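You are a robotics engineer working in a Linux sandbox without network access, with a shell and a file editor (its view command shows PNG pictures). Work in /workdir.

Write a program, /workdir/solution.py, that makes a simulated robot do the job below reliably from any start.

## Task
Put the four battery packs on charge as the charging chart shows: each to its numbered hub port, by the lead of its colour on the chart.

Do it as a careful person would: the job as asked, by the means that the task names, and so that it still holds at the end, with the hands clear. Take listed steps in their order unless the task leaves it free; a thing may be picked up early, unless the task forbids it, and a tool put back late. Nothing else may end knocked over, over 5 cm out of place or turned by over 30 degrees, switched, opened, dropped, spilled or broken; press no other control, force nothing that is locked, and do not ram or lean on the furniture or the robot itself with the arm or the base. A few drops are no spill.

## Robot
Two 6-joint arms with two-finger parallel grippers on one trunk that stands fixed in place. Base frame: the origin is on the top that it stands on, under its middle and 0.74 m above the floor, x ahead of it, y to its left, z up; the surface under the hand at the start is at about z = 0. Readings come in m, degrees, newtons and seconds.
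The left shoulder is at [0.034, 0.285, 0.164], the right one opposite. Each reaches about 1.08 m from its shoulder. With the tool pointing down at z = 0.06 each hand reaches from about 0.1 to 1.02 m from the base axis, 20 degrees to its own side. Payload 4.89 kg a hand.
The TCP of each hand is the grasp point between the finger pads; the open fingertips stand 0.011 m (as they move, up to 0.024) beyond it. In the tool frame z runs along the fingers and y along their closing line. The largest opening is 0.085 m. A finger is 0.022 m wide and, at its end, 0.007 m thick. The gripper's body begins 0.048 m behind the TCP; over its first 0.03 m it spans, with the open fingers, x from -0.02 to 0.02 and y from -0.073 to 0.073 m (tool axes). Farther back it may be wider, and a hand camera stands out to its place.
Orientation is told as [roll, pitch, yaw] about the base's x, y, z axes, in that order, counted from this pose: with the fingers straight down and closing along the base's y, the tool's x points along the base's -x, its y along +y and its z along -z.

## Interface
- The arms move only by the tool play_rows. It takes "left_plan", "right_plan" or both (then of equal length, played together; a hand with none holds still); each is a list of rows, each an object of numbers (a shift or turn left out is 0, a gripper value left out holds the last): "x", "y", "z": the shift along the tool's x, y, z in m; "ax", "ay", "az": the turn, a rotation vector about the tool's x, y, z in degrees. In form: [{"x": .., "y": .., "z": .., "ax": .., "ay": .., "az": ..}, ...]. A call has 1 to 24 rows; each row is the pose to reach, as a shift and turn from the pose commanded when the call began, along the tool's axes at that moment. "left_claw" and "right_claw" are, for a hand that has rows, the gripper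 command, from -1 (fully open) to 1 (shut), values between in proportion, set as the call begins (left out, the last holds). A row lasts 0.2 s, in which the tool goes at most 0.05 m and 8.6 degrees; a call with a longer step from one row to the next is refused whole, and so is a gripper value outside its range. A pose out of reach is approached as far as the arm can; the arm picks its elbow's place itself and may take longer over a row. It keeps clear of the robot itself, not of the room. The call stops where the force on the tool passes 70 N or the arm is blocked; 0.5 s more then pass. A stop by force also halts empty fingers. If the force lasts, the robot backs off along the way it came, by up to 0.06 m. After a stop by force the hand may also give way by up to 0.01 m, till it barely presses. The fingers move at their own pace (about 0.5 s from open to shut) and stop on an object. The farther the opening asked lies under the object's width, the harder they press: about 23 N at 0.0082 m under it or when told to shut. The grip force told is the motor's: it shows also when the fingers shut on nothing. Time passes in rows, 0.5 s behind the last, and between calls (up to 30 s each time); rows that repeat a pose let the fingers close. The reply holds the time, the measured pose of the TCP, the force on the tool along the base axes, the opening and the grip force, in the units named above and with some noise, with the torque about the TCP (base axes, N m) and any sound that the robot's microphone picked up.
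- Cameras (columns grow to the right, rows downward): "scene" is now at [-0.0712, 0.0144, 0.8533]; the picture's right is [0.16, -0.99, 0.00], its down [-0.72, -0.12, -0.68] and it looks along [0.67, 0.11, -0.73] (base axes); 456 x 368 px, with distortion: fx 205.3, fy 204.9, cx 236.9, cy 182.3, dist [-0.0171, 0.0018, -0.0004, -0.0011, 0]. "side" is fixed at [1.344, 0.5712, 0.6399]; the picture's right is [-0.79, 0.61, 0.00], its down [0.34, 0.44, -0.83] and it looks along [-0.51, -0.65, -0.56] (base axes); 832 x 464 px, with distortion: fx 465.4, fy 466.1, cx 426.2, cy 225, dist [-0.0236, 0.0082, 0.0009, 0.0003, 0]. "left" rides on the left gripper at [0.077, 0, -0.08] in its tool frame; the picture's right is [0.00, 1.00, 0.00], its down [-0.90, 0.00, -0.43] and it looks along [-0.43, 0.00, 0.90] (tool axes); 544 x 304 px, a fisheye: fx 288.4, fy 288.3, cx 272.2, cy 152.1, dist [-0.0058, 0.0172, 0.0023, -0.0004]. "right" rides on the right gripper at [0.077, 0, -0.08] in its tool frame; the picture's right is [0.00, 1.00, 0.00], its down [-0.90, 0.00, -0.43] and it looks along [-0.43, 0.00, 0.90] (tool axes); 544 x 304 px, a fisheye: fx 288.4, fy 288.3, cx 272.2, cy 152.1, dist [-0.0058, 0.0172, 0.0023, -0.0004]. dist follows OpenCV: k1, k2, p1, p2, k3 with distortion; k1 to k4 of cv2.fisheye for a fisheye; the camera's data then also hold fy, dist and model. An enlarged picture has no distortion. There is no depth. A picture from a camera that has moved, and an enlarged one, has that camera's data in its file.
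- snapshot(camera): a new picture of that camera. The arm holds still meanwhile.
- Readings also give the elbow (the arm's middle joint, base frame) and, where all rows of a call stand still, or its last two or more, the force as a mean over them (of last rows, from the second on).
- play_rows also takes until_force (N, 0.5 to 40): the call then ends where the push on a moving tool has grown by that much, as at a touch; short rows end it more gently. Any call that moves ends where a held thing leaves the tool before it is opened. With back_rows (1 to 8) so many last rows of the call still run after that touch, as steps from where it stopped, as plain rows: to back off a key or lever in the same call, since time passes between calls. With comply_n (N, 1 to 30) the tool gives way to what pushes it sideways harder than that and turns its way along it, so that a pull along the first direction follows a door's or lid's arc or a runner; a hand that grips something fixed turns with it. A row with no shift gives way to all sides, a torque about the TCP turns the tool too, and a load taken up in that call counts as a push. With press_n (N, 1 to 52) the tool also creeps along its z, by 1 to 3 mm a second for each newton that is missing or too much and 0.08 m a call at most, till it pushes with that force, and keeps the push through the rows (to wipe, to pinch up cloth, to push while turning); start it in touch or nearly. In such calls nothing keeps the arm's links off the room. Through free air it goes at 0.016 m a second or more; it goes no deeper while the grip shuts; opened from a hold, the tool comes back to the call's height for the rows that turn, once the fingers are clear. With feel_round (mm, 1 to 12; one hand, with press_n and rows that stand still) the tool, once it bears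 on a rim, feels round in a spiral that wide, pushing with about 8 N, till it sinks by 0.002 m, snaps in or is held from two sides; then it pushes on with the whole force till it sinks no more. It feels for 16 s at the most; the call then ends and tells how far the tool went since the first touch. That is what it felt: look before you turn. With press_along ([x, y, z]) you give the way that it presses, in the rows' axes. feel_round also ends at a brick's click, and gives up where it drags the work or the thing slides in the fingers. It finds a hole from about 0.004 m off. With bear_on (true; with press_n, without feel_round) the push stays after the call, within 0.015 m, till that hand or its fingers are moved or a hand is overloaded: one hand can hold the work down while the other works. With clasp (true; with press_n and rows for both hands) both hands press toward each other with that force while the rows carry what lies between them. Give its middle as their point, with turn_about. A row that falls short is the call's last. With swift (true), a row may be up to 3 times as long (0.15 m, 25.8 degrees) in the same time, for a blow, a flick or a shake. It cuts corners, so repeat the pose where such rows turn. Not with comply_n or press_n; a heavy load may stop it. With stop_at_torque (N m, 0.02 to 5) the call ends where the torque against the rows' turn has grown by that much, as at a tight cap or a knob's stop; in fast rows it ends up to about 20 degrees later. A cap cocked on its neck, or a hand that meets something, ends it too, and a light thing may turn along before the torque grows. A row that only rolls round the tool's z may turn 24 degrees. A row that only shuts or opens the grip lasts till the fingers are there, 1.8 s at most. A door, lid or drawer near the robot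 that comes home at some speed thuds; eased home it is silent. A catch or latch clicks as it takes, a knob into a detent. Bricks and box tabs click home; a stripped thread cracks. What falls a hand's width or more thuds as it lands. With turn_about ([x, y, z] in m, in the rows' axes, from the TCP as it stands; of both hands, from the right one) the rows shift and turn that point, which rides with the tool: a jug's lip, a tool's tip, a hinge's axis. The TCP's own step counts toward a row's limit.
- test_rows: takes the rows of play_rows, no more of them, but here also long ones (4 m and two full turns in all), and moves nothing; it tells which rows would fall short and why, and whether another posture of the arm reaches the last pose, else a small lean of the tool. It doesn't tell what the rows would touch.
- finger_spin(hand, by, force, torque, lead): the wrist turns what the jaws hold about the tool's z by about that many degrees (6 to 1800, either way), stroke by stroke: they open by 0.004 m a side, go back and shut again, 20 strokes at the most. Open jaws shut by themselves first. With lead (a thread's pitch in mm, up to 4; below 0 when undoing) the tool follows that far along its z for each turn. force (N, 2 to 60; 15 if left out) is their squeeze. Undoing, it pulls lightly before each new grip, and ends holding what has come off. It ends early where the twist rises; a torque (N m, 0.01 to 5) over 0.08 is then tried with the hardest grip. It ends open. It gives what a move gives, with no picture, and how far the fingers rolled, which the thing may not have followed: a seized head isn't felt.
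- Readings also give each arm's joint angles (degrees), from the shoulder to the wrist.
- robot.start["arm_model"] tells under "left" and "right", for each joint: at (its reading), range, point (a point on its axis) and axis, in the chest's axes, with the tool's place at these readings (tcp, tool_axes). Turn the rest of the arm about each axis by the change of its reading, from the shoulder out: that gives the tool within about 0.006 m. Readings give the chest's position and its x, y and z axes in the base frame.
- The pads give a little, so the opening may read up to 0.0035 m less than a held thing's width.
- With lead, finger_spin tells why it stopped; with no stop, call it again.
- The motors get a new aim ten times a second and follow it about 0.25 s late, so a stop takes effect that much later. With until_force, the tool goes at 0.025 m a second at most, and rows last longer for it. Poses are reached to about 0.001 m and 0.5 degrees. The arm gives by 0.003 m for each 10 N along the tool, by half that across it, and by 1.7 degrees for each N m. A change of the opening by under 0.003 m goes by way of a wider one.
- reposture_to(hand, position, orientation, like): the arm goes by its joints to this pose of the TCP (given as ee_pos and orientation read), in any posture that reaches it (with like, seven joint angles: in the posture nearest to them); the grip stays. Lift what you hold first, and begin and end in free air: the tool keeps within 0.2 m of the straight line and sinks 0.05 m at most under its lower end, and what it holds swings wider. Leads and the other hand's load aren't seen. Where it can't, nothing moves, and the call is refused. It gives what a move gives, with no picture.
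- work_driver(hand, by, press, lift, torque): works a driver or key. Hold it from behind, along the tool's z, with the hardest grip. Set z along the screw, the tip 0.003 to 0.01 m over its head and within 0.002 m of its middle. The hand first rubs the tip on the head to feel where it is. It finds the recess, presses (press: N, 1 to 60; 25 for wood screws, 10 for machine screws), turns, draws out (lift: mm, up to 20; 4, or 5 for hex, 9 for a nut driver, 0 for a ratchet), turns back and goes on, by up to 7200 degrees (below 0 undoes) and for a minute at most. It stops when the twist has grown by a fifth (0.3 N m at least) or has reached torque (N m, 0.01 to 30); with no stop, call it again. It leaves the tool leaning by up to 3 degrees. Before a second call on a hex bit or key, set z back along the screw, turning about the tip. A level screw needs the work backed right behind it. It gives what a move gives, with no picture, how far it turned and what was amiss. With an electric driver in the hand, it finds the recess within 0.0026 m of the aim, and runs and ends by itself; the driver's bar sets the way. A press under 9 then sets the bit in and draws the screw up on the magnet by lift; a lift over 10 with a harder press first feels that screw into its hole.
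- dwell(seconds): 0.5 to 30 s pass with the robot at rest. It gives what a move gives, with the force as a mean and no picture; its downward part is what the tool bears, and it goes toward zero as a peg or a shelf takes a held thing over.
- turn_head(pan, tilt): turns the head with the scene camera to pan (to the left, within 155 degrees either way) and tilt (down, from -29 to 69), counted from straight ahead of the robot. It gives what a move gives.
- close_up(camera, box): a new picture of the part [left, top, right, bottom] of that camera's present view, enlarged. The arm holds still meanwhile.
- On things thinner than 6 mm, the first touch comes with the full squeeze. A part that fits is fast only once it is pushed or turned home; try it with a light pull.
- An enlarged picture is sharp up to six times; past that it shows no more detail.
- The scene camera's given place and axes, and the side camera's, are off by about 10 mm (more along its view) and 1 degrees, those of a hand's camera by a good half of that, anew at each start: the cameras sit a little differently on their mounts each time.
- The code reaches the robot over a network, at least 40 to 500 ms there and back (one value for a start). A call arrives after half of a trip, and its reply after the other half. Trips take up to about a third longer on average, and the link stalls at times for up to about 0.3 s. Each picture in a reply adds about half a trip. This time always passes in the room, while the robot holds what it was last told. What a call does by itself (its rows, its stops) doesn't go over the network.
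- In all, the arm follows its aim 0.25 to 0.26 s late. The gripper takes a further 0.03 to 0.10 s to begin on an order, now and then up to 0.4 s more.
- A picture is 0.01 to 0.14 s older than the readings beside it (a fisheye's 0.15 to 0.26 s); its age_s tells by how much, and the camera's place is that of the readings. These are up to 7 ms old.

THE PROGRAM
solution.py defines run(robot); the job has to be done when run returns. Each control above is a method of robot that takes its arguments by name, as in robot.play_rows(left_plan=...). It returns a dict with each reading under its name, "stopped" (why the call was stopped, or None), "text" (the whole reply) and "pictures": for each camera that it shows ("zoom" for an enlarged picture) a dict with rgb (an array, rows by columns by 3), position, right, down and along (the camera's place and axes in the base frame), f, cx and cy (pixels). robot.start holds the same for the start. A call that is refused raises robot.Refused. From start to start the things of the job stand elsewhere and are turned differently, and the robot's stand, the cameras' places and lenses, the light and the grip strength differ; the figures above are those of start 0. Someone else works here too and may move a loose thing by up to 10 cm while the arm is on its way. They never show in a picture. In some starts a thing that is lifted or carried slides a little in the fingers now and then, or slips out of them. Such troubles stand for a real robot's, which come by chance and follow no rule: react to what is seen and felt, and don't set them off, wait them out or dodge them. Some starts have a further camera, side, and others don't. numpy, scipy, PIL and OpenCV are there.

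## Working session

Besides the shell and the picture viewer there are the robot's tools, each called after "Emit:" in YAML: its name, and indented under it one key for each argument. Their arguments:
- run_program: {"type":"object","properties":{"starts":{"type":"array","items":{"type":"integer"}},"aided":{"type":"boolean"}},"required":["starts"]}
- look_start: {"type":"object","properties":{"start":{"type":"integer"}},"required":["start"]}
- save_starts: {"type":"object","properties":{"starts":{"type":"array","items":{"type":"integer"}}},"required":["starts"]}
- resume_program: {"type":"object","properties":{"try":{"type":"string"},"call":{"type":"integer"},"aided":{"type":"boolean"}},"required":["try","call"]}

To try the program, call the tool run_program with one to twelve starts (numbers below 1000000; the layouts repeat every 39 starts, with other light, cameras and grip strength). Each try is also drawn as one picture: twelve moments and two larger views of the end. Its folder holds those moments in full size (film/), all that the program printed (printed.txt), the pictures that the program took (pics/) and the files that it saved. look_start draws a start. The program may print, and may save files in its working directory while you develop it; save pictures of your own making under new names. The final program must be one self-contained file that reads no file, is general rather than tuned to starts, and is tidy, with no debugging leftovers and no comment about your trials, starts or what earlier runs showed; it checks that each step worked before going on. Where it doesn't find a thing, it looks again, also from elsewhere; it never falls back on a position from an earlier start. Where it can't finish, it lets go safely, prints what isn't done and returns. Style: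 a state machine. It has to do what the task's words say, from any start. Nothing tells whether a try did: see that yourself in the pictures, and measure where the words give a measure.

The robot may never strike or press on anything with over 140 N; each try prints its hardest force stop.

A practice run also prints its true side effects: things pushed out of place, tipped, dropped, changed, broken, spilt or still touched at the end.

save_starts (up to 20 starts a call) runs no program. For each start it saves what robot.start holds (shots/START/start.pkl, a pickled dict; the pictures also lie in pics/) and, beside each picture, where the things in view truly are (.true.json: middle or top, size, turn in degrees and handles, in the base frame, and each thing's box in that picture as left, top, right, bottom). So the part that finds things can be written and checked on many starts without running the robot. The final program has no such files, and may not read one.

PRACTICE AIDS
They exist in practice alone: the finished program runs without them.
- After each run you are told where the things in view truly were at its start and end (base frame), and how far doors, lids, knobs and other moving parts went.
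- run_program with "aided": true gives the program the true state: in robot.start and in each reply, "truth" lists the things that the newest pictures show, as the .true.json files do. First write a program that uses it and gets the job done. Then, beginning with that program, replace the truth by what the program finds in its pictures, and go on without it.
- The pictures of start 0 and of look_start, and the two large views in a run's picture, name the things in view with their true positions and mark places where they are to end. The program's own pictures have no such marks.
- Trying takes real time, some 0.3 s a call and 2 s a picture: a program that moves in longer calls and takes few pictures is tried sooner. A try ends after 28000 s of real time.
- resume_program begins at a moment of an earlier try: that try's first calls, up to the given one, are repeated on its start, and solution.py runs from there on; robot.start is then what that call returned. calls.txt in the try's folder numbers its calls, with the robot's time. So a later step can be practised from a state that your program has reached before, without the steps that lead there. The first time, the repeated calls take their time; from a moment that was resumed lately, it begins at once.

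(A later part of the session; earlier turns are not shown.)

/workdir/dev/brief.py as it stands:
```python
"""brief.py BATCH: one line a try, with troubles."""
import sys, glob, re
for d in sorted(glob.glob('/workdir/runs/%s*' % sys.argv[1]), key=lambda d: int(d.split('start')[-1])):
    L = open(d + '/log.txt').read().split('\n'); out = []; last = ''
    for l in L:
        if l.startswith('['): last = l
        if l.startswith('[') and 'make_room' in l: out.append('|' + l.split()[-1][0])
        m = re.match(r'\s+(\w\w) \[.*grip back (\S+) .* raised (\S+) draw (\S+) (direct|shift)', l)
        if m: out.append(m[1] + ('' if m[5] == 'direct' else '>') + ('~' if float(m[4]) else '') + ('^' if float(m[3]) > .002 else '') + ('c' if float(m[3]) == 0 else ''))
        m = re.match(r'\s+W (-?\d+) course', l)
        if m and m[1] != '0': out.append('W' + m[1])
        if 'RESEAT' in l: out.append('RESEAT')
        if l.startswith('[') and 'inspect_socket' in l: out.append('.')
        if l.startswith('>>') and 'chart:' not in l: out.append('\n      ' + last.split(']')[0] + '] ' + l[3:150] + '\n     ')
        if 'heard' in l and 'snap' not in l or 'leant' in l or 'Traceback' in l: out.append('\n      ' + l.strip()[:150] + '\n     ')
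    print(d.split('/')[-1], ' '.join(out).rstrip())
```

Emit:
run_program:
  starts: [286,325,292,285,289,296]

```text
start 286: the program ran to its end; ended at 1422 s after 1005 calls; force stops 0; side effects: none; picture: runs/038_start286/film.png
truly, at the start (base frame, m): green lead middle [0.984, -0.049, 0.003]; large green plug middle [0.847, -0.05, 0.005], turned 117.0 degrees; small green plug middle [0.902, -0.16, 0.004], turned 117.0 degrees; red lead middle [0.925, -0.336, 0.002]; large red plug middle [0.811, -0.258, 0.005], turned 82.0 degrees; small red plug middle [0.794, -0.381, 0.004], turned 82.0 degrees; yellow lead middle [0.998, 0.18, 0.003]; large yellow plug middle [0.9, 0.076, 0.005], turned 112.0 degrees; small yellow plug middle [0.864, 0.204, 0.004], turned 107.0 degrees; blue lead middle [0.955, 0.038, 0.003]; large blue plug middle [0.817, 0.03, 0.005], turned 66.0 degrees; small blue plug middle [0.867, 0.144, 0.004], turned 67.0 degrees; battery pack middle [0.66, -0.25, 0.028], turned 90.0 degrees; battery pack middle [0.66, -0.36, 0.028], turned 90.0 degrees; battery pack middle [0.66, 0.15, 0.028], turned 90.0 degrees; charging chart middle [0.461, -0.05, 0.133], turned 90.0 degrees
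truly, at the end (base frame, m): green lead middle [0.852, -0.219, 0.014]; large green plug middle [0.744, -0.104, 0.028], turned 90.0 degrees; small green plug middle [0.744, -0.36, 0.028], turned 90.0 degrees; red lead middle [0.853, -0.167, 0.012]; large red plug middle [0.744, -0.033, 0.028], turned 90.0 degrees; small red plug middle [0.744, -0.25, 0.028], turned 90.0 degrees; yellow lead middle [0.86, 0.041, 0.014]; large yellow plug middle [0.744, -0.068, 0.028], turned 90.0 degrees; small yellow plug middle [0.744, 0.15, 0.028], turned 90.0 degrees; blue lead middle [0.859, 0.148, 0.012]; large blue plug middle [0.744, 0.04, 0.028], turned 90.0 degrees; small blue plug middle [0.744, 0.26, 0.028], turned 90.0 degrees; battery pack middle [0.66, 0.26, 0.028], turned 90.0 degrees; battery pack middle [0.659, -0.25, 0.028], turned 90.0 degrees; charging chart middle [0.461, -0.05, 0.133], turned 90.0 degrees; battery pack middle [0.659, -0.36, 0.028], turned 90.0 degrees
truly, parts that move: brown snack box left back ear turns from 90 (shut) to 0 (open) degrees: 0 at the start, 0 to 0 on the way, 0 at the end; brown snack box left side turns from 90 (shut) to 0 (open) degrees: 0 at the start, 0 to 0 on the way, 0 at the end
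chart: pack A by the green lead to port 2, pack B by the red lead to port 4, pack C by the yellow lead to port 3, pack D by the blue lead to port 6
grasp: the fingers do not hold the large blue plug (gap 2.0 mm)
grasp: the fingers came down on something at the large blue plug
all packs are on charge as the chart shows

start 325: the program ran to its end; ended at 1393 s after 1020 calls; force stops 0; side effects: none; picture: runs/038_start325/film.png
truly, at the start (base frame, m): green lead middle [0.984, -0.049, 0.003]; large green plug middle [0.847, -0.05, 0.005], turned 117.0 degrees; small green plug middle [0.902, -0.16, 0.004], turned 117.0 degrees; red lead middle [0.925, -0.336, 0.002]; large red plug middle [0.811, -0.258, 0.005], turned 82.0 degrees; small red plug middle [0.794, -0.381, 0.004], turned 82.0 degrees; yellow lead middle [0.998, 0.18, 0.003]; large yellow plug middle [0.9, 0.076, 0.005], turned 112.0 degrees; small yellow plug middle [0.864, 0.205, 0.004], turned 107.0 degrees; blue lead middle [0.955, 0.038, 0.003]; large blue plug middle [0.817, 0.031, 0.005], turned 66.0 degrees; small blue plug middle [0.867, 0.144, 0.004], turned 67.0 degrees; battery pack middle [0.66, 0.26, 0.028], turned 90.0 degrees; battery pack middle [0.66, 0.15, 0.028], turned 90.0 degrees; battery pack middle [0.66, -0.36, 0.028], turned 90.0 degrees; battery pack middle [0.66, -0.25, 0.028], turned 90.0 degrees
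truly, at the end (base frame, m): green lead middle [0.812, -0.181, 0.017]; large green plug middle [0.744, -0.104, 0.028], turned 90.0 degrees; small green plug middle [0.744, -0.359, 0.028], turned 91.0 degrees; red lead middle [0.855, -0.16, 0.012]; large red plug middle [0.744, -0.032, 0.028], turned 90.0 degrees; small red plug middle [0.744, -0.25, 0.028], turned 90.0 degrees; yellow lead middle [0.859, 0.043, 0.011]; large yellow plug middle [0.744, -0.068, 0.028], turned 90.0 degrees; small yellow plug middle [0.744, 0.151, 0.028], turned 90.0 degrees; blue lead middle [0.8, 0.084, 0.023]; large blue plug middle [0.744, 0.04, 0.028], turned 90.0 degrees; small blue plug middle [0.744, 0.261, 0.028], turned 89.0 degrees; battery pack middle [0.66, 0.26, 0.028], turned 90.0 degrees; battery pack middle [0.66, -0.25, 0.028], turned 90.0 degrees; battery pack middle [0.66, -0.36, 0.028], turned 90.0 degrees; charging chart middle [0.461, -0.05, 0.133], turned 90.0 degrees
truly, parts that move: brown snack box left back ear turns from 90 (shut) to 0 (open) degrees: 0 at the start, 0 to 0 on the way, 0 at the end; brown snack box left side turns from 90 (shut) to 0 (open) degrees: 0 at the start, 0 to 0 on the way, 0 at the end
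chart: pack A by the green lead to port 2, pack B by the red lead to port 4, pack C by the yellow lead to port 3, pack D by the blue lead to port 6
grasp: the fingers came down on something at the large yellow plug
insert: the large yellow plug did not go in
insert: the small yellow plug did not go in
all packs are on charge as the chart shows

start 292: the program ran to its end; ended at 1015 s after 655 calls; force stops 0; side effects: none; picture: runs/038_start292/film.png
truly, at the start (base frame, m): green lead middle [1.001, -0.115, 0.002]; large green plug middle [0.877, -0.052, 0.005], turned 90.0 degrees; small green plug middle [0.878, -0.176, 0.004], turned 90.0 degrees; red lead middle [0.968, -0.382, 0.002]; large red plug middle [0.858, -0.297, 0.005], turned 79.0 degrees; small red plug middle [0.835, -0.419, 0.004], turned 79.0 degrees; yellow lead middle [0.992, 0.342, 0.002]; large yellow plug middle [0.919, 0.225, 0.005], turned 121.0 degrees; small yellow plug middle [0.855, 0.331, 0.004], turned 121.0 degrees; blue lead middle [0.924, -0.078, 0.002]; large blue plug middle [0.787, -0.062, 0.005], turned 57.0 degrees; small blue plug middle [0.855, 0.042, 0.004], turned 57.0 degrees; battery pack middle [0.66, -0.25, 0.028], turned 90.0 degrees; charging chart middle [0.469, -0.038, 0.133], turned 88.0 degrees; battery pack middle [0.66, -0.36, 0.028], turned 90.0 degrees; battery pack middle [0.66, 0.26, 0.028], turned 90.0 degrees
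truly, at the end (base frame, m): green lead middle [0.844, -0.207, 0.013]; large green plug middle [0.744, -0.104, 0.028], turned 90.0 degrees; small green plug middle [0.744, -0.36, 0.028], turned 90.0 degrees; red lead middle [0.856, -0.16, 0.013]; large red plug middle [0.744, -0.032, 0.028], turned 90.0 degrees; small red plug middle [0.744, -0.25, 0.028], turned 90.0 degrees; yellow lead middle [0.859, 0.04, 0.013]; large yellow plug middle [0.744, -0.068, 0.028], turned 90.0 degrees; small yellow plug middle [0.744, 0.15, 0.028], turned 90.0 degrees; blue lead middle [0.859, 0.148, 0.012]; large blue plug middle [0.744, 0.04, 0.028], turned 90.0 degrees; small blue plug middle [0.744, 0.26, 0.028], turned 90.0 degrees; battery pack middle [0.66, 0.26, 0.028], turned 90.0 degrees; battery pack middle [0.66, -0.25, 0.028], turned 90.0 degrees; battery pack middle [0.659, -0.36, 0.028], turned 90.0 degrees; charging chart middle [0.469, -0.038, 0.133], turned 88.0 degrees
truly, parts that move: brown snack box left back ear turns from 90 (shut) to 0 (open) degrees: 0 at the start, 0 to 0 on the way, 0 at the end; brown snack box left side turns from 90 (shut) to 0 (open) degrees: 0 at the start, 0 to 0 on the way, 0 at the end
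chart: pack A by the green lead to port 2, pack B by the red lead to port 4, pack C by the yellow lead to port 3, pack D by the blue lead to port 6
all packs are on charge as the chart shows

start 285: the program ran to its end; ended at 1208 s after 743 calls; force stops 0; side effects: none; picture: runs/038_start285/film.png
truly, at the start (base frame, m): green lead middle [0.99, -0.166, 0.002]; large green plug middle [0.858, -0.126, 0.005], turned 99.0 degrees; small green plug middle [0.878, -0.249, 0.004], turned 100.0 degrees; red lead middle [0.908, -0.364, 0.002]; large red plug middle [0.784, -0.303, 0.005], turned 91.0 degrees; small red plug middle [0.786, -0.427, 0.004], turned 91.0 degrees; yellow lead middle [0.899, 0.231, 0.002]; large yellow plug middle [0.788, 0.149, 0.005], turned 100.0 degrees; small yellow plug middle [0.767, 0.271, 0.004], turned 100.0 degrees; blue lead middle [0.908, -0.098, 0.003]; large blue plug middle [0.777, -0.127, 0.005], turned 78.0 degrees; small blue plug middle [0.801, -0.006, 0.004], turned 75.0 degrees; charging chart middle [0.473, -0.167, 0.133], turned 90.0 degrees; battery pack middle [0.66, -0.3, 0.028], turned 90.0 degrees; battery pack middle [0.66, 0.1, 0.028], turned 90.0 degrees; battery pack middle [0.66, 0.21, 0.028], turned 90.0 degrees
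truly, at the end (base frame, m): green lead middle [0.85, -0.264, 0.014]; large green plug middle [0.744, -0.154, 0.028], turned 90.0 degrees; small green plug middle [0.744, -0.411, 0.028], turned 90.0 degrees; red lead middle [0.854, -0.212, 0.011]; large red plug middle [0.744, -0.082, 0.028], turned 90.0 degrees; small red plug middle [0.744, -0.301, 0.028], turned 90.0 degrees; yellow lead middle [0.859, -0.005, 0.014]; large yellow plug middle [0.744, -0.118, 0.028], turned 90.0 degrees; small yellow plug middle [0.744, 0.1, 0.028], turned 90.0 degrees; blue lead middle [0.859, 0.1, 0.015]; large blue plug middle [0.744, -0.01, 0.028], turned 90.0 degrees; small blue plug middle [0.744, 0.21, 0.028], turned 90.0 degrees; charging chart middle [0.473, -0.167, 0.133], turned 90.0 degrees; battery pack middle [0.66, -0.3, 0.028], turned 90.0 degrees; battery pack middle [0.66, 0.21, 0.028], turned 90.0 degrees; battery pack middle [0.66, -0.41, 0.028], turned 90.0 degrees
truly, parts that move: brown snack box left back ear turns from 90 (shut) to 0 (open) degrees: 0 at the start, 0 to 0 on the way, 0 at the end; brown snack box left side turns from 90 (shut) to 0 (open) degrees: 0 at the start, 0 to 0 on the way, 0 at the end; brown snack box left front ear turns from 90 (shut) to 0 (open) degrees: -0 at the start, -0 to -0 on the way, -0 at the end
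chart: pack A by the green lead to port 2, pack B by the red lead to port 4, pack C by the yellow lead to port 3, pack D by the blue lead to port 6
grasp: the fingers came down on something at the small yellow plug
all packs are on charge as the chart shows

start 289: the program ran to its end; ended at 999 s after 633 calls; force stops 0; side effects: none; picture: runs/038_start289/film.png
truly, at the start (base frame, m): green lead middle [0.962, -0.076, 0.002]; large green plug middle [0.836, -0.021, 0.005], turned 93.0 degrees; small green plug middle [0.842, -0.145, 0.004], turned 93.0 degrees; red lead middle [0.905, -0.385, 0.002]; large red plug middle [0.814, -0.281, 0.005], turned 68.0 degrees; small red plug middle [0.767, -0.395, 0.004], turned 68.0 degrees; yellow lead middle [0.886, 0.415, 0.002]; large yellow plug middle [0.809, 0.3, 0.005], turned 119.0 degrees; small yellow plug middle [0.748, 0.409, 0.004], turned 119.0 degrees; blue lead middle [0.947, 0.108, 0.002]; large blue plug middle [0.822, 0.048, 0.005], turned 89.0 degrees; small blue plug middle [0.825, 0.172, 0.004], turned 89.0 degrees; battery pack middle [0.66, -0.2, 0.028], turned 90.0 degrees; battery pack middle [0.66, -0.31, 0.028], turned 90.0 degrees; charging chart middle [0.469, 0.04, 0.133], turned 88.0 degrees; battery pack middle [0.66, 0.2, 0.028], turned 90.0 degrees
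truly, at the end (base frame, m): green lead middle [0.854, -0.18, 0.014]; large green plug middle [0.744, -0.054, 0.028], turned 90.0 degrees; small green plug middle [0.744, -0.31, 0.028], turned 90.0 degrees; red lead middle [0.859, -0.098, 0.012]; large red plug middle [0.744, 0.018, 0.028], turned 90.0 degrees; small red plug middle [0.744, -0.2, 0.028], turned 90.0 degrees; yellow lead middle [0.859, 0.096, 0.013]; large yellow plug middle [0.744, -0.018, 0.028], turned 90.0 degrees; small yellow plug middle [0.744, 0.2, 0.028], turned 90.0 degrees; blue lead middle [0.859, 0.198, 0.013]; large blue plug middle [0.744, 0.09, 0.028], turned 90.0 degrees; small blue plug middle [0.744, 0.31, 0.028], turned 90.0 degrees; battery pack middle [0.659, -0.31, 0.028], turned 90.0 degrees; battery pack middle [0.66, 0.31, 0.028], turned 90.0 degrees; battery pack middle [0.659, -0.2, 0.028], turned 90.0 degrees; battery pack middle [0.66, 0.2, 0.028], turned 90.0 degrees
truly, parts that move: brown snack box left back ear turns from 90 (shut) to 0 (open) degrees: 0 at the start, 0 to 0 on the way, 0 at the end; brown snack box left side turns from 90 (shut) to 0 (open) degrees: 0 at the start, 0 to 0 on the way, 0 at the end
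chart: pack A by the green lead to port 2, pack B by the red lead to port 4, pack C by the yellow lead to port 3, pack D by the blue lead to port 6
all packs are on charge as the chart shows

start 296: the program ran to its end; ended at 698 s after 542 calls; force stops 0; side effects: none; picture: runs/038_start296/film.png
truly, at the start (base frame, m): green lead middle [0.962, -0.033, 0.004]; large green plug middle [0.824, -0.049, 0.005], turned 124.0 degrees; small green plug middle [0.893, -0.152, 0.004], turned 123.0 degrees; red lead middle [0.933, -0.318, 0.002]; large red plug middle [0.795, -0.314, 0.005], turned 115.0 degrees; small red plug middle [0.848, -0.426, 0.004], turned 115.0 degrees; yellow lead middle [1.031, 0.186, 0.0]; large yellow plug middle [0.893, 0.185, 0.005], turned 64.0 degrees; small yellow plug middle [0.948, 0.296, 0.004], turned 64.0 degrees; blue lead middle [0.922, 0.031, 0.002]; large blue plug middle [0.787, 0.014, 0.005], turned 70.0 degrees; small blue plug middle [0.826, 0.132, 0.004], turned 72.0 degrees; charging chart middle [0.468, -0.046, 0.133], turned 90.0 degrees; battery pack middle [0.66, -0.25, 0.028], turned 90.0 degrees; battery pack middle [0.66, -0.36, 0.028], turned 90.0 degrees; battery pack middle [0.66, 0.15, 0.028], turned 90.0 degrees
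truly, at the end (base frame, m): green lead middle [0.853, -0.221, 0.012]; large green plug middle [0.744, -0.104, 0.028], turned 90.0 degrees; small green plug middle [0.744, -0.36, 0.028], turned 90.0 degrees; red lead middle [0.855, -0.16, 0.014]; large red plug middle [0.744, -0.032, 0.028], turned 90.0 degrees; small red plug middle [0.744, -0.251, 0.028], turned 90.0 degrees; yellow lead middle [0.853, 0.067, 0.015]; large yellow plug middle [0.744, -0.068, 0.028], turned 90.0 degrees; small yellow plug middle [0.744, 0.15, 0.028], turned 90.0 degrees; blue lead middle [0.854, 0.127, 0.013]; large blue plug middle [0.744, 0.04, 0.028], turned 90.0 degrees; small blue plug middle [0.744, 0.26, 0.028], turned 90.0 degrees; battery pack middle [0.66, 0.26, 0.028], turned 90.0 degrees; battery pack middle [0.66, -0.25, 0.028], turned 90.0 degrees; battery pack middle [0.66, -0.36, 0.028], turned 90.0 degrees; charging chart middle [0.468, -0.046, 0.133], turned 90.0 degrees
truly, parts that move: brown snack box left back ear turns from 90 (shut) to 0 (open) degrees: 0 at the start, 0 to 0 on the way, 0 at the end; brown snack box left side turns from 90 (shut) to 0 (open) degrees: 0 at the start, 0 to 0 on the way, 0 at the end; brown snack box left front ear turns from 90 (shut) to 0 (open) degrees: -0 at the start, -0 to -0 on the way, -0 at the end
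chart: pack A by the green lead to port 2, pack B by the red lead to port 4, pack C by the yellow lead to port 3, pack D by the blue lead to port 6
all packs are on charge as the chart shows
```

```bash
cd /workdir && cp main.py solution.py && python dev/brief.py 038
```

```text
038_start285 |r W1 |l W1 bS W1 |r W1 bL rL rS gL gS>^ gS>^ gS |l yL yS>c 
      [495 t=811] grasp: the fingers came down on something at the small yellow plug
      yS>c yS . . . . . |r . . . 
      [722 t=1166] all packs are on charge as the chart shows
038_start286 |r rL> gS> W2 gL> W1 bL>~c 
      [200 t=316] grasp: the fingers do not hold the large blue plug (gap 2.0 mm)
      W1 rL W1 bL>~^ 
      [259 t=400] grasp: the fingers came down on something at the large blue plug
      W1 bL>c W1 rS W1 bL> W1 gL> W1 bL |l yL> yS> bS> yS> gL bS yL yS |r gS . . . . . . |l . . 
      [985 t=1387] all packs are on charge as the chart shows
038_start289 |r bL gL rL rS> rS gS |l yL yS>c yS> bS> yS bS . . . . . . |r . . 
      [613 t=961] all packs are on charge as the chart shows
038_start292 |r W-1 gL> gS |l bS yL> bL yL yS |r gL rL> rS rL>~c rL . . . . . . |l . . 
      [634 t=979] all packs are on charge as the chart shows
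038_start296 |r gL gS bL rL rS |l bS yL> yL yS . . . . . . |r . . 
      [522 t=667] all packs are on charge as the chart shows
038_start325 |r W1 rL> W2 bL W2 gS W2 rS> W2 gL |l W2 yL> W2 yS W2 bS yL 
      [446 t=626] grasp: the fingers came down on something at the large yellow plug
      
      ! 455 play_rows  ['heard: pop']
      yL 
      [487 t=678] insert: the large yellow plug did not go in
      . RESEAT yS 
      [542 t=756] insert: the small yellow plug did not go in
      yS> yS |r yL>~c yL rL rS . RESEAT gL 
      ! 843 play_rows  ['heard: pop']
      . . . . . . |l . . 
      [999 t=1359] all packs are on charge as the chart shows
```

```bash
cd /workdir && cmp solution.py main.py && cmp main.py old/main_034.py && wc solution.py && ls runs | tail -20
```

```text
 1672  9391 83528 solution.py
035_start284
036_start285
036_start286
036_start287
036_start288
036_start289
036_start290
036_start291
036_start292
036_start293
036_start294
036_start295
036_start296
037_start286
038_start285
038_start286
038_start289
038_start292
038_start296
038_start325
```

```bash
cd /workdir && cat src/f_job.py | head -520
```

```text
# ---------------------------------------------------------------- grips

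PAD_REACH = 0.022         # from the TCP to the axis of a plug held by the fingertips
FINGER_WIDTH, FINGER_THICKNESS, FINGER_PLAY = 0.022, 0.007, 0.005
APPROACH = 0.028          # how far above a grip the hand arrives and leaves
NOSE_HOLD = -0.012        # the foremost hold, counted back from a plug's middle
INSERT_TILTS, FETCH_TILTS, MOST_YAW = (10, 5, 0), (0, 10, 20, 28), 135
KNUCKLES = np.array([(x, y, 0.0) for x in (-0.021, 0.011) for y in (-0.04, 0.04)])
CLEAR = 8.0               # square millimetres of cord under the fingers that count as none


@dataclass(frozen=True, eq=False)
class Grip:
    """Where and how the fingers take a lead: raised off the table, and then drawn back by draw before the lift."""
    point: np.ndarray
    yaw: float
    tilt: float
    width: float
    raised: float = 0.001
    draw: float = 0.0

    @property
    def axes(self):
        return tool_axes(self.yaw, self.tilt)

    @property
    def carried_tilt(self):
        return min(self.tilt, max(INSERT_TILTS))

    @property
    def touch(self):
        """The height of the TCP with the fingertips on the table."""
        return 0.0238 * np.cos(np.radians(self.tilt)) + FINGER_WIDTH / 2 * np.sin(np.radians(self.tilt))

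    @property
    def tcp(self):
        tcp = self.point - PAD_REACH * self.axes[:, 2]
        return at_height(tcp, max(tcp[2], self.touch))

    def clears(self, row):
        """Whether the fingers' knuckles find room beside the row when their tips are on the table."""
        return row.gap(self.point + KNUCKLES @ turn("z", self.yaw).T).min() > 0.001


def rate_holds(patch, plug, row):
    """The ways to take hold of a lying plug, each with the clutter that the fingers meet there; the best first."""
    length, width, _ = plug.kind.body
    foreign = patch.shown(*(colour for colour in COLOURS if colour != plug.colour))
    others = foreign | patch.shown(plug.colour) & ~patch.near(patch.outline(plug), 0.002)
    others |= row.gap(patch.points) < 0.003
    along, across = patch.local(plug.middle, plug.yaw)
    nose = -length / 2 - plug.kind.tip[0]

    def rated(point, yaw, width, drawback):
        ahead, aside = np.abs(patch.local(point, yaw))
        zone = (ahead < FINGER_WIDTH / 2 + 0.002) & (aside < width / 2 + FINGER_PLAY + FINGER_THICKNESS + 0.001)
        between = aside < width / 2 + 0.0025
        clutter = patch.area(zone & others & ~between) + 3 * patch.area(zone & foreign & between)
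        cover = others & (np.abs(across) < plug.kind.body[1] / 2 + 0.004) & (along > nose)
        cover &= along < min((point - plug.middle) @ heading(plug.yaw), length / 2)
        draw = along[cover].max() - nose + 0.006 if patch.area(cover) > CLEAR else 0.0
        raised = 0.0 if width == CORD_WIDTH else 0.001 if clutter < CLEAR else CORD_WIDTH
        return max(clutter, CLEAR) + drawback, Grip(point, yaw, 0.0, width, raised, draw)

    found = [rated(plug.behind(back), plug.yaw, width, drawback)
             for back, drawback in ((plug.kind.hold, 0), (-0.003, 3), (0.015, 5), (NOSE_HOLD, 8)) if plug.match]
    found += [rated(at_height(point, CORD_WIDTH / 2), yaw, CORD_WIDTH, 40 + 400 * distance(point, plug.middle))
              for point, yaw in patch.follow_cord(plug, 0.078) if distance(point, plug.middle) > 0.028]
    return sorted((entry for entry in found if entry[1].clears(row)), key=lambda entry: entry[0])


def sits_straight(plug, seat):
    return distance(plug.middle, seat.middle) < 0.004 and abs(wrap(plug.yaw - seat.yaw)) < 7


# ---------------------------------------------------------------- the job

LOOKING_MARGIN, MARGIN, LEAST_MARGIN = 0.016, 0.008, 0.002  # between an arm and a stand
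CARRY_HEIGHT, HOVER_HEIGHT = 0.05, 0.115
SEATING_FORCE = 16
AIMS = ((0, 0), (0, 0.002), (0, -0.002), (0.002, 0), (-0.002, 0))
FETCH_COST, STUCK_COST = 3.0, 8.0
MOST_TRIES, MOST_CHECKS, MOST_SETBACKS, MOST_SURVEYS = 9, 4, 20, 6


class Job:
    """A state machine: each state is a method that gives the next state."""

    def __init__(self, robot):
        self.link = Link(robot)
        self.arm, self.other = Arm(self.link, "right"), Arm(self.link, "left")
        self.leaflet = self.leaflet_home = self.chart = self.row = None
        self.labels, self.facing, self.plan, self.seats = {}, 0.0, {}, {}
        self.leads, self.rivals, self.lay, self.planner, self.rooms = {}, set(), Lay((), (), 0), None, {}
        self.offered, self.latched, self.checked = set(), set(), set()
        self.tries, self.failures, self.checks = Counter(), Counter(), Counter()
        self.plug = self.goal = self.grip = self.offset = None
        self.fallback, self.trouble, self.setbacks, self.idle_swaps = self.look_for_leaflet, None, 0, 0

    def run(self):
        state = self.look_for_leaflet
        while state:
            try:
                state = state()
            except Trouble as trouble:
                print(f"{state.__name__}: {trouble}")
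                self.trouble, self.setbacks = trouble, self.setbacks + 1
                state = self.recover if self.setbacks < MOST_SETBACKS + MOST_SURVEYS else None
        self.report()

    # ------------------------------------------------------------ places and reach

    @property
    def hub(self):
        return hub_middle(self.labels)

    def leaflet_aside(self, arm):
        """Where the leaflet is out of this arm's way."""
        if self.leaflet:
            x = (self.leaflet_home or self.leaflet).top[0] + 0.045
            return Stand(np.array([x, -0.085 * arm.side, STAND_TOP]), 180.0)

    def obstacles(self, leaflet):
        return np.vstack([-Z, *(thing.points for thing in (leaflet, self.chart, self.row) if thing)])

    def room(self, arm, grip):
        """The arm's room at the grip and above it, once the leaflet is out of its way."""
        key = arm, *np.round(grip.tcp, 3), round(grip.yaw), grip.tilt
        if key not in self.rooms:
            obstacles = self.obstacles(self.leaflet_aside(arm))
            self.rooms[key] = min(arm.clearance(grip.tcp + up * Z, grip.axes, obstacles) for up in (APPROACH, 0.0))
        return self.rooms[key]

    def direct_grip(self, arm, plug):
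        """A grip by which this arm can take the plug and put it in, or None."""
        seat = self.seats[plug.key]
        for tilt in INSERT_TILTS if abs(plug.yaw) < MOST_YAW else ():
            grip = Grip(plug.behind(plug.kind.hold), plug.yaw, tilt, plug.kind.body[1])
            entry = replace(grip, point=seat.behind(plug.kind.hold + 0.02), yaw=seat.yaw)
            if self.room(arm, entry) > MARGIN and self.room(arm, grip) > MARGIN:
                return grip

    def fetching_grips(self, arm, holds):
        """The holds that this arm reaches, turned and tilted to suit it; failing that, those it only just reaches."""
        choices = [[replace(hold, yaw=yaw, tilt=tilt) for yaw in (wrap(hold.yaw), wrap(hold.yaw + 180))
                    if abs(yaw) < MOST_YAW for tilt in FETCH_TILTS] for hold in holds]
        easy = [next((grip for grip in grips if self.room(arm, grip) > MARGIN), None) for grips in choices]
        tight = (grip for grips in choices for grip in grips if self.room(arm, grip) > LEAST_MARGIN)
        return list(filter(None, easy)) or sorted(tight, key=lambda grip: -self.room(arm, grip))

    def any_grip(self, arm, plug):
        if plug.lying and self.tries[plug.key] < MOST_TRIES:
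            holds = [Grip(plug.behind(back), plug.yaw, 0.0, plug.kind.body[1]) for back in (0.0, NOSE_HOLD)]
            return next(iter(self.fetching_grips(arm, holds)), None)

    def effort(self, plug):
        """The arms that can get on with this plug, each with what it costs; under None if neither can."""
        arms = (self.arm, self.other) if self.tries[plug.key] < MOST_TRIES else ()
        fetches = ((arm, self.any_grip(arm, plug)) for arm in arms)
        return ({arm: 0.0 for arm in arms if self.direct_grip(arm, plug)}
                or {arm: FETCH_COST + (self.room(arm, grip) < MARGIN) for arm, grip in fetches if grip}
                or {None: STUCK_COST})

    def has_room(self, tcp, axes, margin=MARGIN):
        return self.arm.clearance(tcp, axes, self.obstacles(self.leaflet)) > margin

    def go(self, tcp, axes, pace=ROW_SHIFT):
        """Goes to a pose: straight if the arm has room all the way, else drawn in to the row."""
        arm = self.arm
        if not self.has_room(tcp, axes, 0.0):
            raise Trouble(f"the {arm.name} arm has no room at {np.round(tcp, 2)}")
        way = ((arm.tcp + share * (tcp - arm.tcp), axes_between(arm.axes, axes, share))
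               for share in np.linspace(0.15, 0.85, 6))
        if self.row and not all(self.has_room(*pose, LEAST_MARGIN) for pose in way):
            height = max(arm.tcp[2], tcp[2], CARRY_HEIGHT + PAD_REACH)
            for place, pose in ((arm.tcp, arm.axes), (tcp, axes)):
                arm.move(np.array([min(place[0], self.row.face + 0.06), place[1], height]), pose, pace)
        arm.move(tcp, axes, pace)

    def views(self, poses, boxes=list):
        """The views from those poses, given as (tcp, yaw, tilt), at which the arm has room."""
        for tcp, yaw, tilt in poses:
            if self.has_room(np.array(tcp), tool_axes(yaw, tilt), LOOKING_MARGIN):
                self.go(np.array(tcp), tool_axes(yaw, tilt))
                yield self.arm.look(*boxes())

    def park(self, arm):
        """Takes the hand up and to its own side; drawn in and upright, it stays within reach as it rises."""
        upright = tool_axes(tool_yaw(arm.axes))
        if arm.tcp[2] < 0.19:
            arm.move(np.array([min(arm.tcp[0], 0.8), arm.tcp[1], 0.2]), upright)
        if arm.tcp[0] < 0.65 and arm.tcp[2] < 0.39:
            arm.move(at_height(arm.tcp, 0.4), upright)
        arm.move(np.array([0.56, 0.27 * arm.side, 0.4]), tool_axes())

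    def swap_arms(self):
        self.park(self.arm)
        self.arm, self.other = self.other, self.arm

    # ------------------------------------------------------------ the survey

    def find_leaflet_again(self):
        x, y = self.leaflet.top[:2] if self.leaflet else (0.24, -0.03)
        views = self.views(((x + 0.015, y + aside * self.arm.side, 0.47), 0, -20) for aside in (0.02, 0.09, -0.05))
        found = next(filter(None, map(find_leaflet, views)), None)
        if self.leaflet and not found:
            raise Trouble("the leaflet was not found again")
        self.leaflet = found

    def look_for_leaflet(self):
        """The leaflet stands between the shoulders, where a far reach would bring an upper arm down on it."""
        for arm in (self.other, self.arm):
            self.park(arm)
            arm.grip(WIDE_OPEN)
        self.find_leaflet_again()
        return self.survey

    def survey(self):
        """Finds the hub and the packs, and by their labels calibrates this hand's camera."""
        self.fallback = self.survey
        arm, side, vary = self.arm, self.arm.side, 0.004 * self.setbacks
        middle = self.hub[1] if self.labels else 0.0
        self.park(arm)
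        for view in self.views(((x + vary, middle + aside * side, 0.28), 0, 0)
                               for x in (0.62, 0.70) for aside in (0.1, -0.04, 0.24)):
            hub = find_hub(view)
            if hub is not None:
                break
        else:
            raise Trouble("the hub was not found")
        poses = [((hub[0] + ahead - vary, hub[1] + (aside + vary) * side, z), yaw * side, tilt)
                 for ahead, aside, z, yaw, tilt in (
                     (-0.05, 0.04, 0.16, 0, 10), (-0.01, 0.10, 0.16, 0, -15), (0.0, 0.02, 0.17, -80, 0),
                     (0.0, 0.08, 0.17, -160, 0), (-0.03, 0.22, 0.15, 0, 0), (0.0, 0.16, 0.17, 80, 0))]
        views = [view, *self.views(poses)]
        arm.move(arm.tcp + 0.05 * Z, tool_axes())
        labels, self.facing = calibrate(views, hub)
        arm.mount = view.mount
        self.labels.update({name: place for name, place in labels.items()
                            if name not in self.labels or (place[1] - hub[1]) * side > 0})
        return self.hand_over if self.plan else self.read_plan

    def read_plan(self):
        """Reads the chart, and sees where its stand is."""
        guess = Stand(at_height(self.hub - 0.3 * X, STAND_TOP), 0.0)
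        x, y = self.hub[:2]
        for view in self.views(((x + ahead, y + aside, 0.28), 0, tilt) for ahead, aside, tilt in (
                (-0.13, -0.02, -35), (-0.14, 0.04, -30), (-0.12, -0.10, -38), (-0.16, -0.02, -30))):
            reading = read_chart(view, guess)
            if reading:
                self.chart, self.plan, self.rooms = reading[0], self.plan or reading[1], {}
                if self.seats:
                    return self.make_room
                print("chart:", ", ".join(f"pack {letter} by the {colour} lead to port {digit}"
                                          for colour, (letter, digit) in self.plan.items()))
                return self.hand_over
        raise Trouble("the chart could not be read")

    def hand_over(self):
        """Gives the other arm its turn, with a survey of its own if its camera is not calibrated yet."""
        self.swap_arms()
        return self.assign_sockets if self.arm.mount.any() else self.survey

    def assign_sockets(self):
        """Gives each plug its seat: the large one in the hub's port, the small one in the pack."""
        if any(letter not in self.labels for letter, _ in self.plan.values()):
            raise Trouble("not all packs of the chart were found")
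        for colour, (letter, digit) in self.plan.items():
            for kind, label, setback in ((LARGE, digit, DIGIT_SETBACK), (SMALL, letter, LETTER_SETBACK)):
                middle = self.labels[label] + heading(self.facing) * (setback + kind.body[0] / 2 + 0.0005)
                self.seats[colour, kind] = Plug(colour, kind, at_height(middle, SOCKET_HEIGHT), self.facing, home=True)
        spans = {colour: sorted(self.seats[colour, kind].middle[1] for kind in KINDS) for colour in self.plan}
        gaps = {(a, b): max(spans[a][0] - spans[b][1], spans[b][0] - spans[a][1]) for a, b in combinations(spans, 2)}
        self.rivals = set(max(gaps, key=gaps.get)) if max(gaps.values()) > 0 else set()
        sides = [place[1] for place in self.labels.values()]
        self.row, self.setbacks = Row(self.hub[0] + DIGIT_SETBACK, min(sides) - 0.05, max(sides) + 0.05), 0
        return self.make_room

    # ------------------------------------------------------------ the leaflet

    def slide_leaflet(self, goal):
        """Slides the leaflet by its top edge till it is seen at the goal."""
        arm = self.arm

        def pose(stand, depth):
            axes = turn("z", stand.yaw - 180) @ turn("y", STAND_LEAN) @ tool_axes(-90 * arm.side)
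            return stand.top + depth * axes[:, 2], axes

        for _ in range(4):
            if distance(self.leaflet.top, goal.top) < 0.012 and abs(wrap(self.leaflet.yaw - goal.yaw)) < 5:
                return
            arm.move(*pose(self.leaflet, -0.09))
            arm.move(*pose(self.leaflet, -0.04))
            if not arm.push(0.052 * arm.axes[:, 2], 4, pace=0.005):
                for gap in (0.025, 0.012, 0.0):
                    arm.grip(gap)
            if 0.001 < arm.gap < 0.01:
                self.leaflet_home = self.leaflet_home or self.leaflet
                rear, front = sorted((self.leaflet, goal), key=lambda stand: stand.top[0])
                for stand in (Stand(np.array([front.top[0], rear.top[1], STAND_TOP]), goal.yaw), goal):
                    arm.move(*pose(stand, 0.012), pace=0.012)
                    self.leaflet = stand
            arm.grip(WIDE_OPEN)
            arm.move(arm.tcp - 0.1 * arm.axes[:, 2])
            self.find_leaflet_again()
        raise Trouble("the leaflet did not slide to its place")

    def make_room(self):
        self.fallback = self.make_room
        if self.leaflet:
            self.park(self.arm)
            self.arm.grip(WIDE_OPEN)
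            self.find_leaflet_again()
            self.slide_leaflet(self.leaflet_aside(self.arm))
            self.park(self.arm)
        return self.overview

    # ------------------------------------------------------------ choosing the next move

    @property
    def all_latched(self):
        return len(self.latched) == len(self.seats)

    def latched_seats(self, colour):
        return [self.seats[colour, kind] for kind in KINDS if (colour, kind) in self.latched]

    def plugs_in(self, patch, colour):
        """The plugs of this colour that the patch shows, in their sockets or loose."""
        socketed = []
        for seat in (self.seats[colour, kind] for kind in KINDS if (colour, kind) in self.offered):
            plug = find_in_socket(patch.view, seat, 0.0005)
            if plug:
                socketed.append(seat if seat.key in self.latched else plug)
        return find_plugs(patch, self.row, colour, socketed, self.latched_seats(colour))

    def overview(self):
        """Looks over the table: what is home, and how the leads lie. One beyond the view is taken as last seen."""
        self.fallback = self.overview
        arm, face, unseen, sightings = self.arm, self.row.face, set(self.plan), {}
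        wanted = set(self.leads if self.leads and not self.idle_swaps else self.plan)
        arm.grip(WIDE_OPEN)
        poses = [((face + 0.08, self.hub[1] + aside * arm.side, z), yaw * arm.side, tilt)
                 for aside, z, yaw, tilt in ((0.12, 0.26, 0, 5), (0.04, 0.27, -17, 8), (0.26, 0.22, 0, 5),
                                             (0.08, 0.2, 0, 5))]
        first = self.setbacks % len(poses)
        for number, view in enumerate(self.views(poses[first:] + poses[:first], arm.halves)):
            patch = Patch(view, np.array([face + 0.155, self.hub[1], LYING_HEIGHT]), 0.45, 1.1, 0.001)
            for colour in sorted(unseen):
                lead = self.leads.get(colour)
                if not lead or lead.shows_in(view):
                    plugs = self.plugs_in(patch, colour)
                    if len(plugs) == len(KINDS):
                        unseen.remove(colour)
                    if plugs and (colour not in sightings or colour not in unseen):
                        sightings[colour] = patch, plugs
                elif colour not in sightings and (number or not lead.doubt):
                    unseen.remove(colour)
            if not unseen & wanted:
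                break
        for colour, (patch, plugs) in sightings.items():
            covered = [seat for seat in self.latched_seats(colour) if seat.key not in [plug.key for plug in plugs]]
            self.leads[colour] = trace_lead(patch, self.row, plugs + covered)
            self.latched -= {plug.key for plug in self.leads[colour].plugs if plug.lying and plug.match}
        return self.check_crossings

    def as_it_lies(self, crossing):
        """The crossing told from the lead that is seen to be the lower, or else was so before; None if unknown."""
        point = self.leads[crossing.lower].place(crossing.along_lower)
        poses = (((self.row.face + 0.08, point[1] + aside * self.arm.side, 0.2), 0, 10)
                 for aside in (0.0, 0.05, 0.14, 0.2))
        for view in islice(self.views(poses, lambda: [self.arm.box(point, 0.08)]), 2):
            top = uppermost(view, point, crossing.upper, crossing.lower)
            if top:
                return crossing if top > 0 else crossing.flipped()
        slips = {way: min((way.slip(before) for pair in self.lay.crossings for before in pair), default=np.inf)
                 for way in (crossing, crossing.flipped())}
        if min(slips.values()) < MOST_SLIP:
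            return min(slips, key=slips.get)
        return next((way for way in slips if not self.leads[way.lower].loose), None)

    def check_crossings(self):
        """Sees which lead is on top wherever two cross that are not both home."""
        leads, pairs, twist = tuple(self.leads.values()), [], 0
        for a, b in combinations(leads, 2):
            pairs.append(frozenset(filter(None, map(self.as_it_lies, a.crossings(b) if a.loose or b.loose else ()))))
            twist += twist_of(pairs[-1]) if {a.colour, b.colour} == self.rivals else 0
        self.lay = Lay(leads, tuple(pairs), twist)
        return self.choose

    def best_shift(self, plug, grip, limit=np.inf):
        """Where best to lay a plug so held, its tip toward the sockets: the cost of the job then, and the plug laid."""
        turning = np.clip(grip.yaw + self.facing - plug.yaw, -100, 100) - grip.yaw
        hold = turn("z", turning) @ (grip.point - plug.middle)
        y = plug.middle[1] + np.clip(self.seats[plug.key].middle[1] - plug.middle[1], -0.03, 0.03)
        area = grid(np.array([self.row.face + 0.095, round(y, 2), LYING_HEIGHT]), 0.12, 0.27, 0.03)
        grip = replace(grip, yaw=grip.yaw + turning, tilt=grip.carried_tilt)
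        places = [replace(plug, middle=place, yaw=wrap(plug.yaw + turning)) for place in area.reshape(-1, 3)
                  if self.room(self.arm, replace(grip, point=place + hold)) > MARGIN]
        return self.planner.best_shift(self.lay, self.arm, plug, filter(self.leads[plug.colour].spans, places), limit)

    def weigh_shifts(self, course):
        """Takes up a shift instead of the course's first step, if one of them makes the rest easier by enough."""
        cost, hard = course.cost, {step.plug.key for step in course.steps if step.hardship > SHIFT_COST}
        if hard or abs(course.twist) > 1:
            hard |= {(colour, kind) for pair in self.lay.crossings for crossing in pair
                     for colour in (crossing.lower, crossing.upper) for kind in KINDS}
        for plug in (plug for lead in self.lay.leads for plug in lead.plugs if plug.key in hard):
            grip, weariness = self.any_grip(self.arm, plug), 0.5 * self.tries[plug.key]
            shifted, laid = self.best_shift(plug, grip, cost - weariness) if grip else (cost, None)
            if laid:
                cost, self.plug, self.goal = shifted + weariness, plug, laid

    def choose(self):
        """Picks the plug to put in, to lay elsewhere or to check next, or leaves the turn to the other arm."""
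        self.planner, self.plug = Planner(self.seats, self.rivals, self.effort), None
        courses = {arm: course for arm, course in self.planner.courses(self.lay).items() if arm}
        if courses:
            swap = np.inf if self.idle_swaps else SWAP_COST
            course = courses[min(courses, key=lambda arm: courses[arm].cost + (swap if arm is self.other else 0.0))]
            if course.steps[0].arm is self.arm:
                self.plug, self.goal = course.steps[0].plug, self.seats[course.steps[0].plug.key]
            self.weigh_shifts(course)
        if self.plug:
            self.idle_swaps = 0
            self.tries[self.plug.key] += 1
            return self.inspect if self.plug.lying else self.inspect_socket
        unchecked = [seat for key, seat in self.seats.items()
                     if key in self.latched - self.checked and self.checks[key] < MOST_CHECKS]
        for seat in unchecked if not courses else []:
            if self.direct_grip(self.arm, seat):
                self.plug = self.goal = seat
                self.checks[seat.key] += 1
                return self.inspect_socket
        self.idle_swaps += 1
        if self.idle_swaps > 3 or not courses and not unchecked and (self.all_latched or self.idle_swaps > 1):
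            return self.tidy_up
        self.fallback = self.make_room
        self.swap_arms()
        return self.make_room

    def close_views(self, plug):
        x, y = plug.middle[:2]
        poses = (((max(x - back, self.row.face + 0.085), y + aside * self.arm.side, z), 0, tilt)
                 for back, aside, z, tilt in (
                     (0.01, 0.0, HOVER_HEIGHT, 0), (0.03, 0.0, HOVER_HEIGHT, 10), (0.03, 0.03, 0.125, 12),
                     (0.06, 0.0, 0.1, 20), (0.09, 0.0, 0.1, 25), (0.09, 0.05, 0.12, 25)))
        return islice(self.views(poses, lambda: [self.arm.box(plug.behind(0.02), 0.17)]), 2)

    def find_closely(self, seen):
        """The plug as a close view shows it, and that view's patch. One that stays hidden stands for its cord's end."""
        patch = None
        for view in self.close_views(seen):
            patch = Patch(view, seen.behind(0.02), 0.17, 0.17, 0.0005)
            spots = [spot for spot in patch.lumps(seen.colour) if distance(spot, seen.middle) < 0.025]
            fits = [fit_plug(view, seen.colour, spot, 0.00025) for spot in spots or [seen.middle]]
            for plug in sorted(fits, key=lambda fit: -fit.match):
                if plug.match > 0.6 and apart_from(plug.middle, self.latched_seats(seen.colour), view):
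                    if plug.kind is not seen.kind and (plug.match < 0.85 or plug.key in self.latched):
                        plug = fit_plug(view, seen.colour, plug.middle, 0.00025, (seen.kind,))
                    return plug, patch
        if patch is None or seen.match and not self.failures[seen.key]:
            raise Trouble(f"the {seen} is not where it was seen")
        line = self.leads[seen.colour].line_from(seen.kind)
        return replace(seen, middle=line[1], yaw=np.angle(flat(line[3] - line[2]), deg=True), match=0.0), patch

    def inspect(self):
        """Looks closely at the chosen plug, and picks a grip with room for the fingers."""
        plug, patch = self.find_closely(self.plug)
        self.plug, choices, failures = plug, rate_holds(patch, plug, self.row), self.failures[plug.key]
        plain = self.goal.home and plug.match > 0.75 and failures < 2 and choices and choices[0][0] == CLEAR
        direct = plain and self.direct_grip(self.arm, plug)
        if direct:
            self.grip, self.goal = replace(direct, draw=choices[0][1].draw), self.seats[plug.key]
            return self.grasp
        grips = self.fetching_grips(self.arm, [hold for _, hold in choices])
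        if not grips:
            raise Trouble(f"the fingers find no room at the {plug}")
        self.grip = grips[failures % len(grips)]
        self.goal = self.best_shift(plug, self.grip)[1]
        if self.goal is None:
            raise Trouble(f"there is no place to lay the {plug}")
        return self.grasp

    def inspect_socket(self):
        """Looks closely at a plug in its socket: one that seems home is to be pressed, any other put in anew."""
        seat = self.goal
        plug = next(filter(None, (find_in_socket(view, seat, 0.00025) for view in self.close_views(seat))), None)
        if plug is None:
            self.latched.discard(seat.key)
            raise Trouble(f"the {seat} is not in its socket")
        self.plug = seat if seat.key in self.latched and sits_straight(plug, seat) else plug
        self.grip, self.idle_swaps = self.direct_grip(self.arm, self.plug), 0
        if self.grip is None:
            raise Trouble(f"the {seat} is out of reach")
        return self.grasp

    # ------------------------------------------------------------ moving a plug

    def check_held(self):
        """A plug that is to go in must be held squarely; for a shift any hold will do."""
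        least, most = (self.grip.width,) * 2 if self.goal.home else (CORD_WIDTH, LARGE.body[1])
        if not least - 0.002 < self.arm.gap < most + 0.002 or self.arm.reading("finger_force") < 5:
            raise Trouble(f"the fingers do not hold the {self.plug} (gap {1000 * self.arm.gap:.1f} mm)")

    def holding(self, middle, yaw):
        """The tool's pose that gives the held plug this middle and yaw."""
        yaw = wrap(yaw + self.grip.yaw - self.plug.yaw)
        return middle - turn("z", yaw) @ self.offset, tool_axes(yaw, self.grip.carried_tilt)

    def grasp(self):
        arm, grip, plug = self.arm, self.grip, self.plug
        if not plug.home:
            self.checked.clear()
        arm.grip(grip.width + 2 * FINGER_PLAY)
        self.go(grip.tcp + APPROACH * Z, grip.axes, pace=0.025)
        arm.settle(grip.tcp + 0.015 * Z, grip.axes, 0.001)
        arm.push(-(0.02 if plug.lying else 0.015) * Z, 3)
        if arm.tcp[2] > grip.tcp[2] + 0.006:
```

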